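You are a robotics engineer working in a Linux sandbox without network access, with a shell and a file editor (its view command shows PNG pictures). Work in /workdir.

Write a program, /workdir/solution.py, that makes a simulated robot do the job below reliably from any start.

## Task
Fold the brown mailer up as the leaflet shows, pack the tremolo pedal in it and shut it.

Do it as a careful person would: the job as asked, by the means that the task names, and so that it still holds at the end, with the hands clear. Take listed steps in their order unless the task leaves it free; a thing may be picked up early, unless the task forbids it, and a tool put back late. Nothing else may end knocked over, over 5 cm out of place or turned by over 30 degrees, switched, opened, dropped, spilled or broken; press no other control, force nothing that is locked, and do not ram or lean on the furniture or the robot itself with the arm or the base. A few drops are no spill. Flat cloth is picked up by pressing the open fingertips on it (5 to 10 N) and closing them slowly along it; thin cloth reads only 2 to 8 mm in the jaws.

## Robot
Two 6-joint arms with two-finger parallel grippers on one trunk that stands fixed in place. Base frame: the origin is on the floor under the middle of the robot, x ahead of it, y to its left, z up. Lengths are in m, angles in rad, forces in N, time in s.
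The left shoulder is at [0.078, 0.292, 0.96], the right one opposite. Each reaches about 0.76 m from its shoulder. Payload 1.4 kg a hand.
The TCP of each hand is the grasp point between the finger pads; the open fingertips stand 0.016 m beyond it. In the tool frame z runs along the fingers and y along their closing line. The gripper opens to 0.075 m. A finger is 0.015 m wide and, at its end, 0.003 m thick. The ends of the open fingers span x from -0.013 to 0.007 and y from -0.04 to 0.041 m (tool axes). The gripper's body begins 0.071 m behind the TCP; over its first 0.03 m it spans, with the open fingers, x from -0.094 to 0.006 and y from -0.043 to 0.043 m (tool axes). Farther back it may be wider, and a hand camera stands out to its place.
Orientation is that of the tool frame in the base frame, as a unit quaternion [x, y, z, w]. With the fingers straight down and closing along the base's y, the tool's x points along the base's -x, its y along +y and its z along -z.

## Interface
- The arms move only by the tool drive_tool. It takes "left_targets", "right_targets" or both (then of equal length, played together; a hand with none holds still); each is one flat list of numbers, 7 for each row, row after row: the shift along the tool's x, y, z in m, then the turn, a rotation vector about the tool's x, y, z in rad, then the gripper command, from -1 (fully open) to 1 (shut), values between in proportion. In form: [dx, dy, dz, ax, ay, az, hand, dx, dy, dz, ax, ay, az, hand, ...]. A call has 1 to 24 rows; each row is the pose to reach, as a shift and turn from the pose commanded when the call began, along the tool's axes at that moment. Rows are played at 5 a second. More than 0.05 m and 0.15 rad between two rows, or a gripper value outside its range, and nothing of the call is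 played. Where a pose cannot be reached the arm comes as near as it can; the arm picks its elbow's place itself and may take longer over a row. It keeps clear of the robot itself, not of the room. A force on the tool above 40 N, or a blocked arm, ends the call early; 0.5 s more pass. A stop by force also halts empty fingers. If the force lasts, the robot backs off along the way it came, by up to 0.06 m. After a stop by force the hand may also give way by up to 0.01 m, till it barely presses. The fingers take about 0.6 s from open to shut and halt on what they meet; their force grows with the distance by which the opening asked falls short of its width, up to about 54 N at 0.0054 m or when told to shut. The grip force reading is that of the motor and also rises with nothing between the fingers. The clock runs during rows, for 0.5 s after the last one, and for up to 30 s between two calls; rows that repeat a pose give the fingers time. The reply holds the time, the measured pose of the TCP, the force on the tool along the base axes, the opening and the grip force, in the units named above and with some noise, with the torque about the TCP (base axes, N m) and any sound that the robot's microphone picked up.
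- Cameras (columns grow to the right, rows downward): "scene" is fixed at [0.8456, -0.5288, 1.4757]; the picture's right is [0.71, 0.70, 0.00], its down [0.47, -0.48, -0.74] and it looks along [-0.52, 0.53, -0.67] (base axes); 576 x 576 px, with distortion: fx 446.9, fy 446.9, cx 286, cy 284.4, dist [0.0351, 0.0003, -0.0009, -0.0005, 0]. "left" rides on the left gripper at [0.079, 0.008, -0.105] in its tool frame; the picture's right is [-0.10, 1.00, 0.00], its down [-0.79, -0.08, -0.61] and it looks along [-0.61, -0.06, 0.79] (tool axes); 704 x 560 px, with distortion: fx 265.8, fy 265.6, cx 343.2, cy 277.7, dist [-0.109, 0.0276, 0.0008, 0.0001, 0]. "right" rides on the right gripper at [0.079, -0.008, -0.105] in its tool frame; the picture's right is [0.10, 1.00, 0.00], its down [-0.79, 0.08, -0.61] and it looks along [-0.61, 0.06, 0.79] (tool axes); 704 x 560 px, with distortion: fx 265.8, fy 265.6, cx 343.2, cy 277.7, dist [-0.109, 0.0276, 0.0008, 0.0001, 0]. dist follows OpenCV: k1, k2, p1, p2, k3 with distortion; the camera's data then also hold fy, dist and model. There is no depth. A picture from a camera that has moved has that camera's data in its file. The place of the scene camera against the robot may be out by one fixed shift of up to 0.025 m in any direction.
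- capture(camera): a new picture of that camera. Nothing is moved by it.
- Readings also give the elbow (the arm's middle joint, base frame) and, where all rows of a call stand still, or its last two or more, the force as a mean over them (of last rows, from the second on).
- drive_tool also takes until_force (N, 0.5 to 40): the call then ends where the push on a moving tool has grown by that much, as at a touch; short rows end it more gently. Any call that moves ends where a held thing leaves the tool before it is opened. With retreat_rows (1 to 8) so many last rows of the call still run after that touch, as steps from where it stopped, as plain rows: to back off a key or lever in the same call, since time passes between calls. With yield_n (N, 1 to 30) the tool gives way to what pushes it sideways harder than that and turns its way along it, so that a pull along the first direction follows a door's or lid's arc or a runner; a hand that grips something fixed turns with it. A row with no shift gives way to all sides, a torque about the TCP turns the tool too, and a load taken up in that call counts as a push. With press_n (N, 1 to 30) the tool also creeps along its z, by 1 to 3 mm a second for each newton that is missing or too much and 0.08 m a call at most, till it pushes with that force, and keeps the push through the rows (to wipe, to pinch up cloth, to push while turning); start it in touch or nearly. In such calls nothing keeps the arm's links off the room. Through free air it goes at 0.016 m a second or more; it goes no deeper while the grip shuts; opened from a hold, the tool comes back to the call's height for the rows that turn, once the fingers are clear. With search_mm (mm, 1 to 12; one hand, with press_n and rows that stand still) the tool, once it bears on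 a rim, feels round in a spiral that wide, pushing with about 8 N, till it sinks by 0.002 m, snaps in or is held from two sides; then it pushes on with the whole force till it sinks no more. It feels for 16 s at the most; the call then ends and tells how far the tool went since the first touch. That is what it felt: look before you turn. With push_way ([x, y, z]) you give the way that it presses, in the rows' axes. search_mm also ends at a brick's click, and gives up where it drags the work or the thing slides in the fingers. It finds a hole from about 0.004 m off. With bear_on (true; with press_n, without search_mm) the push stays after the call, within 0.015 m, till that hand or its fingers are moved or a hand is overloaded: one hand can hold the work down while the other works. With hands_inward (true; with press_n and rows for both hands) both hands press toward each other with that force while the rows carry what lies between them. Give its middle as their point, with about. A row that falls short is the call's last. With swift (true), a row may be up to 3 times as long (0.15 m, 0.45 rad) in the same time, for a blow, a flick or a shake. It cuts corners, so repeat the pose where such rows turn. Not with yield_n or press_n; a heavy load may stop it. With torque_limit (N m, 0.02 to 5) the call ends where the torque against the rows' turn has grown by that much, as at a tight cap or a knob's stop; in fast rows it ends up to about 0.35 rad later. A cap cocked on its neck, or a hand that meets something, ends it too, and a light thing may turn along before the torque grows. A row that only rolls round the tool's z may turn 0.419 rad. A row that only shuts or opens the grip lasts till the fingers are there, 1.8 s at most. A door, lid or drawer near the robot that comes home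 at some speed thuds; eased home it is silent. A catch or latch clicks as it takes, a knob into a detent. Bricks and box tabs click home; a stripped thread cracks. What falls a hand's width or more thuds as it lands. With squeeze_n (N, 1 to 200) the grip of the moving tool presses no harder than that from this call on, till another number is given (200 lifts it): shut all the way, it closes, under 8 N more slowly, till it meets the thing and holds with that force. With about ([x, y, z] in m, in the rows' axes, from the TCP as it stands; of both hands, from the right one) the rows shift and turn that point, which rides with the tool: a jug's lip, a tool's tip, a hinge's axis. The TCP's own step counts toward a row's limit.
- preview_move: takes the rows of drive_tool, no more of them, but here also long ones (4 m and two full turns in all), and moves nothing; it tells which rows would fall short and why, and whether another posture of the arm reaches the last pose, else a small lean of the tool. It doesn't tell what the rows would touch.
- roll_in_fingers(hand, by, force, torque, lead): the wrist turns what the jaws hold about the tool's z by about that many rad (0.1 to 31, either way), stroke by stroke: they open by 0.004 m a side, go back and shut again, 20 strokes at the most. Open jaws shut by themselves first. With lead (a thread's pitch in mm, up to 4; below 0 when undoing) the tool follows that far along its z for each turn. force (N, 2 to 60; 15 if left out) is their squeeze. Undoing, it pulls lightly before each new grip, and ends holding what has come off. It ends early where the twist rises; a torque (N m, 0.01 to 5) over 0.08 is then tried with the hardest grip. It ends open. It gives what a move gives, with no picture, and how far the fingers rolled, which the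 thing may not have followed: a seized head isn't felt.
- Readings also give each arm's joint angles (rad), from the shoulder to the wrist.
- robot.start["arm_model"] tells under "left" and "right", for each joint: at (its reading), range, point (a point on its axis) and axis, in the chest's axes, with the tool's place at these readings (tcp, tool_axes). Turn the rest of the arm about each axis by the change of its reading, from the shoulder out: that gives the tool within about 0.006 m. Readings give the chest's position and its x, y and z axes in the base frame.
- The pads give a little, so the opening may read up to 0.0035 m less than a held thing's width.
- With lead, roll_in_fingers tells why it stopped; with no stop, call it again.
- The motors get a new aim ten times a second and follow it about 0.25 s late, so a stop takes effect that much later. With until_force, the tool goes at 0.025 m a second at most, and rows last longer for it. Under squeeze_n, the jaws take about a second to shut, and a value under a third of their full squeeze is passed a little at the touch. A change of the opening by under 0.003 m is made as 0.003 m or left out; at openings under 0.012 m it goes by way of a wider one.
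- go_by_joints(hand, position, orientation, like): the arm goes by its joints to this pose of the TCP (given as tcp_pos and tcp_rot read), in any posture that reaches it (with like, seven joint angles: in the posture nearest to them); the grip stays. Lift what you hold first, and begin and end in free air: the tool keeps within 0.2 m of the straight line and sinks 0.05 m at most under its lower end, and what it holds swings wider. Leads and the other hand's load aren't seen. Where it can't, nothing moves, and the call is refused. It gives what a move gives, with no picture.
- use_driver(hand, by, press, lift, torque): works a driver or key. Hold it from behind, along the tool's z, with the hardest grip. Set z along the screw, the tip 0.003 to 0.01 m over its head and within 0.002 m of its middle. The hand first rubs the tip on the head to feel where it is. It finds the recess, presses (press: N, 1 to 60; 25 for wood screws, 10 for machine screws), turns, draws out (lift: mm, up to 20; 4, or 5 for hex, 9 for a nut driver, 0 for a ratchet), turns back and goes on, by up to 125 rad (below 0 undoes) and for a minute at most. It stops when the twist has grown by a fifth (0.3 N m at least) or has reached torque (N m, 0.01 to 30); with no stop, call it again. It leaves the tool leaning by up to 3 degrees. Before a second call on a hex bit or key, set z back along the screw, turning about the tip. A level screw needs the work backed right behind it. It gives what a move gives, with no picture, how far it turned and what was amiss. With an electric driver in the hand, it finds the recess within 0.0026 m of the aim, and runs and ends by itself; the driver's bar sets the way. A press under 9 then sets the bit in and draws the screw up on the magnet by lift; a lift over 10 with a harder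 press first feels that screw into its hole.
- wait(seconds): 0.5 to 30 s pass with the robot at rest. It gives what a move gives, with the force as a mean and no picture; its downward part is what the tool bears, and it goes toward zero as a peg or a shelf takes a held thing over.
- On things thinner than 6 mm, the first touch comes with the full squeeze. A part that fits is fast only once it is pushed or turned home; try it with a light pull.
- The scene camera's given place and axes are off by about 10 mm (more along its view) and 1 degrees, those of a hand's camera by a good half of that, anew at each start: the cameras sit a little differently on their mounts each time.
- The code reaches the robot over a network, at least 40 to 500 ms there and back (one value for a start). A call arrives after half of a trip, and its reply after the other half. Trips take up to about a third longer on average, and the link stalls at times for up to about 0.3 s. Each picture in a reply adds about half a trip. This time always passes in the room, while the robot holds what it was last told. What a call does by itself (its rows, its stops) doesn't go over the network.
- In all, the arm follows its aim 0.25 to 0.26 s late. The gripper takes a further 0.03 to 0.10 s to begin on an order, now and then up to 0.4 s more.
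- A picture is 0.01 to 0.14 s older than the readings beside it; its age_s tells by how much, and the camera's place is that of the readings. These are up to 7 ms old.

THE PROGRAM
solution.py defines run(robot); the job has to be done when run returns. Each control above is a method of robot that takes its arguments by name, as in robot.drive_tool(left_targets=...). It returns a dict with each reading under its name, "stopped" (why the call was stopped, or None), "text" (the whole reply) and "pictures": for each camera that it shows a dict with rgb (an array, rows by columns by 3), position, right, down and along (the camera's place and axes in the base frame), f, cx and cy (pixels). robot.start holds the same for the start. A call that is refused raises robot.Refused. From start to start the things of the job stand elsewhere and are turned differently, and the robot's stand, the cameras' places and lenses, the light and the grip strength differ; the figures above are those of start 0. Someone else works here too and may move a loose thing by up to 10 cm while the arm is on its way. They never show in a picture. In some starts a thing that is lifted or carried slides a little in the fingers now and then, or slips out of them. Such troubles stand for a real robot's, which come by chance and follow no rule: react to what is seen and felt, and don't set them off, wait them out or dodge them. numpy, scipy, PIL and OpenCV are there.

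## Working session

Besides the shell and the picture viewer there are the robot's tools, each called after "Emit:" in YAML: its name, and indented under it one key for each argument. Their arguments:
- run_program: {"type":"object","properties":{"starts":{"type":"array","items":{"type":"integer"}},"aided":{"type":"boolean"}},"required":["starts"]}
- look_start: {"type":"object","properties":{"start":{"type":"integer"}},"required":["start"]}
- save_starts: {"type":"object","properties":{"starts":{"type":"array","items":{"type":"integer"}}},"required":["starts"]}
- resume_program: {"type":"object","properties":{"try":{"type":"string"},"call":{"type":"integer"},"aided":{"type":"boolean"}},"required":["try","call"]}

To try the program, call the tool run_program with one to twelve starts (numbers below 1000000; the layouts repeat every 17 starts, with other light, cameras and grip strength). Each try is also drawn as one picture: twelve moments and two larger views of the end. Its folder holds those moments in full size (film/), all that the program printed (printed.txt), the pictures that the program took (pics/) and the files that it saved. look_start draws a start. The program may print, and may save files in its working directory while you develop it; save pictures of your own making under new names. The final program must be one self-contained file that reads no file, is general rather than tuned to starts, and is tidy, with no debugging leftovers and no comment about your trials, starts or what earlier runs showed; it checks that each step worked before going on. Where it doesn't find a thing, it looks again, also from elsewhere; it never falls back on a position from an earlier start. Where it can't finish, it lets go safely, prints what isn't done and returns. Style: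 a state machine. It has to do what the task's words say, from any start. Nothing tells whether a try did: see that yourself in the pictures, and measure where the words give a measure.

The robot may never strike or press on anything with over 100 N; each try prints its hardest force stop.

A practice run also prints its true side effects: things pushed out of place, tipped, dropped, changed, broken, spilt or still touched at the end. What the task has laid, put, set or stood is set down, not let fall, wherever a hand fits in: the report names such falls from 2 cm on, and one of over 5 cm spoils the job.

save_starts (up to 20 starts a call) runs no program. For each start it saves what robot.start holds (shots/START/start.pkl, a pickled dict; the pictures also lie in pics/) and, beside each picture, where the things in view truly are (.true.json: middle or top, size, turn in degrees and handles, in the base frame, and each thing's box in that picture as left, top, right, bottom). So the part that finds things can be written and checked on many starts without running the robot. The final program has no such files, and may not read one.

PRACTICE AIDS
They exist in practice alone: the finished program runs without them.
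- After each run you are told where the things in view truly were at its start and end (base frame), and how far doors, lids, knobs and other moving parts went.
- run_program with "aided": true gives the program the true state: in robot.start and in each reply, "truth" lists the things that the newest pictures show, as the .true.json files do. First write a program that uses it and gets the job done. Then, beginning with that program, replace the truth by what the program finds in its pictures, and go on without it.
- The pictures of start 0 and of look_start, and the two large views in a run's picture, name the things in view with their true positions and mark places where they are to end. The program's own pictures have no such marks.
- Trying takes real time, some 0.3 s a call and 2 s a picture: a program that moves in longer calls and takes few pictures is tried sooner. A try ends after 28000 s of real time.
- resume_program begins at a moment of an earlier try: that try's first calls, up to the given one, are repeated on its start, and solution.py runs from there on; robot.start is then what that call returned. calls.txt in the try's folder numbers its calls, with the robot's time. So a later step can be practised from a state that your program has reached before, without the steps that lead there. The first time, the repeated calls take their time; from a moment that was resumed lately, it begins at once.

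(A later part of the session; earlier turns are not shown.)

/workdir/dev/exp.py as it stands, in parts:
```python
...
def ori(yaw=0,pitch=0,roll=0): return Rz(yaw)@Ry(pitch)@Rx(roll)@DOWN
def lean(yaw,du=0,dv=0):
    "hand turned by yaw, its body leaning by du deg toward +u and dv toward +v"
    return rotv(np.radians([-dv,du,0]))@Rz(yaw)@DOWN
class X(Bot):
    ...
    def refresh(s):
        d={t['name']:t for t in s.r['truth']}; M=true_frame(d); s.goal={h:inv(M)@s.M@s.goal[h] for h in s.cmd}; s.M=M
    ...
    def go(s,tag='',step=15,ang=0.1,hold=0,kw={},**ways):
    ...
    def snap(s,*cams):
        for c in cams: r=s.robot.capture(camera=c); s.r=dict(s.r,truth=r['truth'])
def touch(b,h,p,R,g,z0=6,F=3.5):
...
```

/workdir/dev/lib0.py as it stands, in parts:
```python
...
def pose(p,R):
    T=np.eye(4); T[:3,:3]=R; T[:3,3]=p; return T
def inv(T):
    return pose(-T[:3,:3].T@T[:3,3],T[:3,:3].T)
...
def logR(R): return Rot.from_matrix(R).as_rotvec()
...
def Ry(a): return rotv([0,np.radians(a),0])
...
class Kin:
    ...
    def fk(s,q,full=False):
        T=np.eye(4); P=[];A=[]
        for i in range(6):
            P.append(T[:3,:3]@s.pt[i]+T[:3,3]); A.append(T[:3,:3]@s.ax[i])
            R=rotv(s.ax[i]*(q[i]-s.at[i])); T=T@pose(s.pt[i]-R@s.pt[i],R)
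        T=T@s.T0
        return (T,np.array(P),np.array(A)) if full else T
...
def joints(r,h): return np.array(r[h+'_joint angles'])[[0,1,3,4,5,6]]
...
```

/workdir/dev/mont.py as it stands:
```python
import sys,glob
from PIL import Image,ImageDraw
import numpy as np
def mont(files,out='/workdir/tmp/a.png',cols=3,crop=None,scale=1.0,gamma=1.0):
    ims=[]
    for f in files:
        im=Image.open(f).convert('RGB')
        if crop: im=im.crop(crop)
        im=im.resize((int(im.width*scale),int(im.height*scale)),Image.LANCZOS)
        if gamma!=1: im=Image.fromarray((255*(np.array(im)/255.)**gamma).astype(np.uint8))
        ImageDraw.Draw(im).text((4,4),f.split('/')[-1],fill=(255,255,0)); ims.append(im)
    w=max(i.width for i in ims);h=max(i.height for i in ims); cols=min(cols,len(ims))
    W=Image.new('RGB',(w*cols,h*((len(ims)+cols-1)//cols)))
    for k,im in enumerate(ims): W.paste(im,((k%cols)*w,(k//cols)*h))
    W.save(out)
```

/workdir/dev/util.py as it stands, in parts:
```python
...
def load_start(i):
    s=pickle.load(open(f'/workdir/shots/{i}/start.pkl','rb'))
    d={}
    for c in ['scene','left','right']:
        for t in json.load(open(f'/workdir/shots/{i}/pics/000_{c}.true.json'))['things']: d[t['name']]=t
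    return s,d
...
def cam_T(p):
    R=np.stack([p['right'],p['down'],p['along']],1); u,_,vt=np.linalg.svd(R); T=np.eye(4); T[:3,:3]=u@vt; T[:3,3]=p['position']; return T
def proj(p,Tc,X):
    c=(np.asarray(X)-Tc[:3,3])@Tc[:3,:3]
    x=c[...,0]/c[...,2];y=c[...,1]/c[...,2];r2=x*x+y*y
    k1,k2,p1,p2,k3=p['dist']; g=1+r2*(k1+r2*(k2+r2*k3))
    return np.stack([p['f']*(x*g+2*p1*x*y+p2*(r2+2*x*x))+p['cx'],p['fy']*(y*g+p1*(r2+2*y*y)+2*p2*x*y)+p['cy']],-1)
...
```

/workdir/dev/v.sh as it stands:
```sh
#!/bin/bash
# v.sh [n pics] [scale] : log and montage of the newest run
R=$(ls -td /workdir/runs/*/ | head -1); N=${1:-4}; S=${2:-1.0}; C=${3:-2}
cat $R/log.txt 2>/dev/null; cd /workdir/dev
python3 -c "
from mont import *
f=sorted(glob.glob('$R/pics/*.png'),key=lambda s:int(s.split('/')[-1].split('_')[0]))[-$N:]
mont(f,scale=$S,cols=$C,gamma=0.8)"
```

```bash
cd /workdir; cat $(ls -td runs/*/ | head -1)/log.txt
```

```text
r box(0 0 0 y0 t0) R[-19.3, -248.9, 146.9] F[-1, 0, 0] w60 
flat open 5
dn box(0 0 0 y0 t0) L[-0.3, -0.4, 2.3] F[0, 3, 6] w67 
u box(-15 0 0 y0 t0) L[-23.9, -0.7, 2.6] F[4, -1, 8] w67 
v box(-19 13 0 y0 t0) L[-24.0, 21.7, 3.5] F[1, -4, 10] w67 
back box(-9 5 0 y0 t0) L[-2.0, 1.3, 2.3] F[-2, 2, 4] w67 
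turn box(-9 5 0 y0 t0) L[-0.3, 0.4, 2.3] F[0, 0, 4] w67 
turn box(-8 6 0 y0 t0) L[-3.6, 1.2, 2.3] F[-1, 2, 4] w67 
up box(-8 6 1 y0 t0) L[1.2, -1.3, 20.1] F[2, -1, 0] w67 
flat open 12
dn box(-8 6 0 y0 t0) L[0.2, 0.7, 1.5] F[1, -1, 14] w67 
u box(-24 4 0 y0 t0) L[-24.1, 0.6, 0.9] F[8, -1, 17] w67 
v box(-26 19 0 y-1 t0) L[-22.4, 25.7, 1.1] F[3, -8, 18] w66 
back box(-15 7 0 y0 t0) L[1.1, 0.8, 1.9] F[-4, 4, 9] w67 
turn box(-14 7 0 y0 t0) L[-1.3, 0.7, 1.4] F[2, -2, 16] w67 
turn box(-14 7 0 y0 t0) L[1.4, 0.9, 1.3] F[3, 2, 15] w67 
up box(-14 7 1 y0 t0) L[1.2, 0.4, 20.4] F[1, -1, 0] w67 
lean +x 8
dn box(-14 7 0 y0 t0) L[-1.3, 1.0, 4.3] F[-1, 1, 16] w67 
u box(-28 6 0 y1 t0) L[-24.9, -1.3, 5.0] F[4, -2, 9] w67 
v box(-30 21 0 y0 t0) L[-25.6, 25.5, 5.5] F[0, -4, 10] w67 
back box(-30 21 0 y0 t0) L[-20.4, 21.5, 5.8] F[-9, 9, 32] w66 
turn box(-30 21 0 y0 t0) L[-31.0, 22.0, 6.7] F[-8, 5, 31] w66 
turn box(-30 21 0 y0 t0) L[-21.5, 22.0, 4.3] F[-6, 6, 31] w66 
up box(-29 20 1 y0 t0) L[-2.0, 2.4, 21.8] F[0, 0, -1] w67 
lean -x 8
dn box(-29 20 0 y0 t0) L[2.2, 0.4, 3.7] F[4, -2, 13] w67 
u box(-54 23 0 y0 t0) L[-28.7, 2.5, 5.2] F[4, 1, 9] w67 
v box(-60 38 0 y0 t0) L[-29.9, 29.9, 4.6] F[1, -6, 11] w67 
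back box(-41 20 0 y2 t0) L[0.2, 1.1, 4.1] F[-3, 3, 8] w67 
turn box(-41 19 0 y2 t0) L[5.1, 0.9, 3.6] F[5, -1, 14] w67 
turn box(-42 20 0 y1 t0) L[5.9, 0.7, 3.3] F[2, 2, 11] w67 
up box(-43 20 1 y1 t0) L[1.7, 1.0, 22.3] F[-1, 0, -1] w67 
pad 8
dn box(-43 20 0 y1 t0) L[0.4, 1.0, 19.2] F[0, 2, 14] w67 
u box(-51 17 0 y1 t0) L[-17.8, -0.3, 18.9] F[8, 3, 16] w67 
v box(-58 33 0 y1 t0) L[-19.1, 24.6, 20.2] F[2, -5, 11] w66 
back box(-58 32 0 y1 t0) L[-14.5, 17.2, 16.9] F[-2, 14, 31] w67 
!! stopped in row 6 (left hand): the force on the tool passed its limit at 42 N (the readings are from after the stop); the commanded pose is now the measured one []
turn box(-58 32 0 y1 t0) L[-7.2, 16.3, 18.3] F[1, 6, 18] w67 
turn box(-58 32 0 y1 t0) L[-15.9, 16.2, 15.9] F[2, 10, 31] w67 
up box(-57 29 1 y1 t0) L[-2.8, 3.4, 33.2] F[0, 0, -1] w67 
shut 8
!! stopped in row 5 (left hand): the force on the tool passed its limit at 40 N (the readings are from after the stop); the commanded pose is now the measured one []
dn box(-57 29 1 y1 t0) L[-0.7, -1.9, 6.8] F[0, 0, 1] w0 
!! None ["left hand out of reach, approached as far as the arm can: row 4 (row 4: the arm would meet the robot's body; short by 0.006 m and 0.017 rad)"]
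u box(-68 26 0 y1 t0) L[-20.9, 0.3, 3.2] F[6, 2, 12] w0 
!! None ["left hand out of reach, approached as far as the arm can: row 1 (row 1: the arm would meet the robot's body; short by 0.014 m and 0.035 rad)"]
v box(-68 26 0 y1 t0) L[-21.0, 0.4, 3.2] F[6, 3, 11] w0 
back box(-68 26 0 y1 t0) L[-15.3, 1.8, 2.4] F[-2, 2, 18] w0 
turn box(-68 26 0 y1 t0) L[-17.1, 2.1, 2.3] F[1, -2, 12] w0 
turn box(-68 26 0 y1 t0) L[-18.5, 3.3, 2.2] F[1, 1, 20] w0 
up box(-71 33 1 y0 t0) L[-21.0, 15.1, 11.3] F[1, -1, 0] w0 
```

```bash
cd /workdir; cat > solution.py <<'E'
import sys,re; sys.path.insert(0,'/workdir/dev')
from exp import *
def run(robot):
    b=X(robot); b.refresh(); h='left'
    b.go('r',right=[([-20,-300,150],lean(0,0,-10),-0.6)])
    def pv(h,Ts):
        fl=[]
        for T in Ts:
            D=inv(b.cmd[h])@T; fl+=list(D[:3,3])+list(logR(D[:3,:3]))+[-1]
        return robot.preview_move(**{h+'_targets':[float(x) for x in fl]})
    first=True
    for name,R in (('yaw0',ori(0)),('yaw-90',ori(-90)),('yaw-90 lean-45',Ry(-45)@ori(-90)),('yaw-90 lean-70',Ry(-70)@ori(-90))):
        for y in (0.0,0.15):
          for z in (0.76,0.82,0.9):
            xs=np.arange(0.42,0.19,-0.01)
            r=pv(h,[pose([x,y,z],R) for x in xs])
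            if first: print(r['text'],list(r),file=b.f); first=False
            m=re.search(r'row (\d+): ([^;]*);',r['text'])
            print(name,y,z,(round(xs[int(m.group(1))-1],2),m.group(2)) if m else 'ok',file=b.f)
    w=60; g=1-2*w/75; b.at[h]=np.array([0,w/2000,0]); R=lean(0)
    for v in (77,72):
        p=np.array([0,v,0])-R@b.at[h]*1000; R=lean(0,0,8); p=np.array([0,v,0])-R@b.at[h]*1000
        b.go('app',left=[(p+[0,0,40],R,g)])
        z=touch(b,h,p,R,g)
    b.snap('left')
E
```

```text
(no output)
```

Emit:
resume_program:
  try: "008_start15"
  call: 4
  aided: true

```text
start 15: the program ran to its end; ended at 23 s after 36 calls; force stops 0; side effects: pedal box is still touched; picture: runs/022_start15/film.png
truly, at the start (base frame, m): brown mailer middle [0.38, 0.055, 0.741], turned -80.0 degrees; tremolo pedal middle [0.605, -0.161, 0.756], turned 73.0 degrees; brown mailer inside top [0.384, 0.055, 0.743], turned -80.0 degrees; brown mailer left front ear middle [0.29, 0.141, 0.741], turned to -0.0 degrees (shut 90.0, open 0.0); brown mailer left outer wall middle [0.361, 0.166, 0.741], turned to -0.0 degrees (shut 90.0, open 0.0); brown mailer front wall middle [0.306, 0.042, 0.741], turned to 0.0 degrees (shut 90.0, open 0.0); brown mailer right front ear middle [0.324, -0.056, 0.741], turned to -0.0 degrees (shut 90.0, open 0.0); brown mailer left wall top middle [0.355, 0.198, 0.741], turned to -0.0 degrees (shut 90.0, open 0.0); brown mailer right inner wall middle [0.41, -0.119, 0.741], turned to -0.0 degrees (shut 90.0, open 0.0); brown mailer right wall top middle [0.404, -0.088, 0.741], turned to -0.0 degrees (shut 90.0, open 0.0); brown mailer right outer wall middle [0.399, -0.056, 0.741], turned to -0.0 degrees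 (shut 90.0, open 0.0); brown mailer left inner wall middle [0.35, 0.229, 0.741], turned to -0.0 degrees (shut 90.0, open 0.0); brown mailer left back ear middle [0.436, 0.166, 0.741], turned to 0.0 degrees (shut 90.0, open 0.0); brown mailer back wall middle [0.454, 0.068, 0.741], turned to -0.0 degrees (shut 90.0, open 0.0); brown mailer right back ear middle [0.469, -0.031, 0.741], turned to 0.0 degrees (shut 90.0, open 0.0); brown mailer left lid wing middle [0.511, 0.172, 0.741], turned to 0.0 degrees (shut 90.0, open 0.0)
truly, at the end (base frame, m): brown mailer middle [0.38, 0.055, 0.741], turned -80.0 degrees; tremolo pedal middle [0.605, -0.161, 0.756], turned 73.0 degrees; brown mailer inside top [0.384, 0.055, 0.743], turned -80.0 degrees; brown mailer left outer wall middle [0.361, 0.166, 0.741], turned to 0.0 degrees (shut 90.0, open 0.0); brown mailer back wall middle [0.454, 0.068, 0.741], turned to 0.0 degrees (shut 90.0, open 0.0); brown mailer front wall middle [0.306, 0.042, 0.742], turned to 0.0 degrees (shut 90.0, open 0.0); brown mailer left back ear middle [0.436, 0.166, 0.741], turned to 0.0 degrees (shut 90.0, open 0.0); brown mailer left front ear middle [0.29, 0.141, 0.741], turned to 0.0 degrees (shut 90.0, open 0.0); brown mailer left wall top middle [0.355, 0.198, 0.742], turned to -0.0 degrees (shut 90.0, open 0.0); brown mailer left inner wall middle [0.35, 0.229, 0.742], turned to -0.0 degrees (shut 90.0, open 0.0); brown mailer lid middle [0.527, 0.08, 0.742], turned to -0.0 degrees (shut 90.0, open 0.0); brown mailer left lid wing middle [0.511, 0.172, 0.741], turned to 0.0 degrees (shut 90.0, open 0.0); brown mailer right outer wall middle [0.399, -0.056, 0.742], turned to -0.0 degrees (shut 90.0, open 0.0); brown mailer right back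 ear middle [0.469, -0.031, 0.742], turned to -0.0 degrees (shut 90.0, open 0.0); brown mailer right front ear middle [0.324, -0.056, 0.742], turned to -0.0 degrees (shut 90.0, open 0.0); brown mailer right wall top middle [0.404, -0.088, 0.742], turned to -0.0 degrees (shut 90.0, open 0.0)
truly, parts that move: brown mailer left front ear turns from 90 (shut) to 0 (open) degrees: -0 at the start, -0 to -0 on the way, 0 at the end; brown mailer left outer wall turns from 90 (shut) to 0 (open) degrees: -0 at the start, -0 to -0 on the way, 0 at the end; brown mailer front wall turns from 90 (shut) to 0 (open) degrees: 0 at the start, 0 to 0 on the way, 0 at the end; brown mailer right front ear turns from 90 (shut) to 0 (open) degrees: -0 at the start, -0 to -0 on the way, -0 at the end; brown mailer left wall top turns from 90 (shut) to 0 (open) degrees: -0 at the start, -0 to -0 on the way, -0 at the end; brown mailer right inner wall turns from 90 (shut) to 0 (open) degrees: -0 at the start, -0 to -0 on the way, -0 at the end; brown mailer right wall top turns from 90 (shut) to 0 (open) degrees: -0 at the start, -0 to -0 on the way, -0 at the end; brown mailer right outer wall turns from 90 (shut) to 0 (open) degrees: -0 at the start, -0 to -0 on the way, -0 at the end
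```

```bash
cd /workdir; dev/v.sh 1 1 1 | cut -c1-700
```

```text
r box(0 0 0 y0 t0) R[-19.3, -298.6, 146.3] F[-1, 0, 0] w60 
every row is in reach ['stopped', 'text', 'every row is in reach', 'truth', 'pictures']
yaw0 0.0 0.76 ok
yaw0 0.0 0.82 ok
yaw0 0.0 0.9 (np.float64(0.42), 'joint 4 at its end (1 is at the shoulder)')
yaw0 0.15 0.76 ok
yaw0 0.15 0.82 ok
yaw0 0.15 0.9 ok
yaw-90 0.0 0.76 (np.float64(0.2), "the arm would meet the robot's body")
yaw-90 0.0 0.82 ok
yaw-90 0.0 0.9 ok
yaw-90 0.15 0.76 (np.float64(0.2), "the arm would meet the robot's body")
yaw-90 0.15 0.82 ok
yaw-90 0.15 0.9 ok
yaw-90 lean-45 0.0 0.76 (np.float64(0.29), "the arm would meet the robot's body")
yaw-90 lean-45 0.0 0.82 (np.float64(0.25), "the arm would meet the robot's body")
yaw-90 lean-45 0.0 0.9 ok
yaw-90 lean-45 0.15 0.76 (np.float64(0.29), "the arm would meet the robot's body")
yaw-90 lean-45 0.15 0.82 (np.float64(0.25), "the arm would meet the robot's body")
yaw-90 lean-45 0.15 0.9 ok
yaw-90 lean-70 0.0 0.76 (np.float64(0.38), "the arm would meet the robot's body")
yaw-90 lean-70 0.0 0.82 (np.float64(0.34), "the arm would meet the robot's body")
yaw-90 lean-70 0.0 0.9 ok
yaw-90 lean-70 0.15 0.76 (np.float64(0.41), "the arm would meet the robot's body")
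yaw-90 lean-70 0.15 0.82 (np.float64(0.34), "the arm would meet the robot's body")
yaw-90 lean-70 0.15 0.9 (np.float64(0.2), "the arm would meet the robot's body")
app box(0 0 0 y0 t0) L[-0.0, 75.8, 40.1] F[0, 2, 0] w60 
pre box(0 0 0 y0 t0) L[-0.4, 76.6, 7.6] F[1, 1, 1] w60 
t box(0 0 0 y0 t0) L[-0.5, 77.5, 4.5] F[-1, -1, 0] w60 
t box(0 0 0 y0 t0) L[-0.8, 77.2, 3.2] F[-1, 1, 2] w60 
t box(0 0 0 y0 t0) L[-1.1, 77.6, 2.4] F[0, 0, 8] w60 
app box(0 0 1 y0 t0) L[0.5, 73.0, 36.6] F[0, 0, 0] w60 
pre box(0 0 1 y0 t0) L[0.3, 72.8, 6.5] F[0, 0, 0] w60 
t box(0 0 1 y0 t0) L[0.2, 72.4, 3.7] F[0, 0, -1] w60 
t box(0 0 0 y0 t0) L[0.4, 72.3, 2.7] F[0, 1, 3] w60 
t box(0 0 0 y0 t0) L[0.2, 72.4, 2.4] F[0, 1, 5] w60 
```

```bash
cd /workdir/dev; cat > geo.py <<'E'
"offline collision model (mm)"
from util import *
from lib0 import Kin,inv,pose,joints,read_pose
from scipy.spatial import ConvexHull
def th(z): return np.interp(-z,[-16,0,10,30,55],[2.5,5,7,14,23])
def cyl(a,b,r,n=10):
    a,b=np.array(a,float),np.array(b,float); d=(b-a)/np.linalg.norm(b-a); e=np.cross(d,[.3,.5,.8]); e/=np.linalg.norm(e); f=np.cross(d,e)
    t=np.arange(n)*2*np.pi/n; c=r*(np.cos(t)[:,None]*e+np.sin(t)[:,None]*f); return np.vstack([a+c,b+c])
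def hand(w):
    "convex pieces in the tool frame"
    P={}
    for s in (1,-1):
        for k,poly in enumerate(([(6.5,16),(-5,16),(-20,0),(-40,-20),(10,-20)],[(-40,-20),(10,-20),(15,-55),(-90,-55),(-90,-46),(-60,-36)])):
            P['f%d%d'%(s,k)]=np.array([(x,s*(w/2+t*th(z)),z) for x,z in poly for t in (0,1)])
    y=max(43,w/2+25); P['plate']=np.array([(x,b*y,z) for x in (-94,6) for b in (1,-1) for z in (-55,-85)])
    P['cyl']=cyl((-44,0,-85),(-44,0,-150),30); P['stalk']=cyl((-15,0,-135),(80,0,-118),9); P['cam']=cyl((79,0,-105),(95,0,-126),20)
    return P
def arm(k,q,w):
    T,Pj,A=k.fk(q,True); Pj=Pj*1000
    P={n:v@T[:3,:3].T+T[:3,3]*1000 for n,v in hand(w).items()}
    z=T[:3,2]; c6=T[:3,3]*1000+T[:3,:3]@[-44,0,0]
    c5=Pj[4]+A[4]*((c6-Pj[4])@A[4]); c4=Pj[3]+A[3]*((c5-Pj[3])@A[3]); d=(c5-c4)/np.linalg.norm(c5-c4)
    P['m6']=cyl(c6-z*150,c5-z*5,32); P['m5']=cyl(c5+d*25,c5+d*80,31) if False else cyl(c5-d*40,c5+d*40,31)
    P['m4']=cyl(c4-A[3]*40,c4+A[3]*40,32); c3=Pj[2]+A[2]*((c4-Pj[2])@A[2]); P['fore']=cyl(c4,c3,33)
    return P,(c3,c4,c5,c6)
if __name__=='__main__':
    ims=[]
    for i,h in ((15,'right'),(1,'left'),(2,'right')):
        s,_=load_start(i); k=Kin(s['arm_model'][h]); q=joints(s,h); P,C=arm(k,q,75); p=s['pictures']['scene']
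        T,Pj,A=k.fk(q,True)
        if i==15: print(np.round((Pj-T[:3,3])@T[:3,:3]*1000),np.round(A@T[:3,:3],2),k.rng,np.round((np.array(C)-T[:3,3]*1000)@T[:3,:3]))
        im=cv2.resize((255*(p['rgb']/255.)**0.6).astype(np.uint8),None,fx=1.2,fy=1.2)
        for n,v in P.items():
            x=proj(p,cam_T(p),v/1000)*1.2; cv2.polylines(im,[cv2.convexHull(x.astype(np.int32))],True,(255,0,0))
        ims.append(im)
    Image.fromarray(np.hstack(ims)).save('../tmp/a.png')
E
python3 geo.py
```

```text
[[ 250. -174.   33.]
 [ 233. -163.   -8.]
 [ 173. -127. -262.]
 [ -44.    0. -240.]
 [ -78.   20. -166.]
 [ -44.    0. -131.]] [[-0.    0.01 -1.  ]
 [ 0.51  0.86  0.  ]
 [ 0.51  0.86  0.  ]
 [ 0.51  0.86  0.  ]
 [ 0.86 -0.51  0.  ]
 [-0.   -0.    1.  ]] [[-2.58309  3.01942]
 [-1.53589  2.05949]
 [ 0.03491  3.05433]
 [-1.53589  1.53589]
 [ 0.03491  3.10669]
 [-2.05949  2.05949]] [[ 173. -127. -262.]
 [ -44.    0. -240.]
 [ -44.    0. -166.]
 [ -44.    0.    0.]]
```

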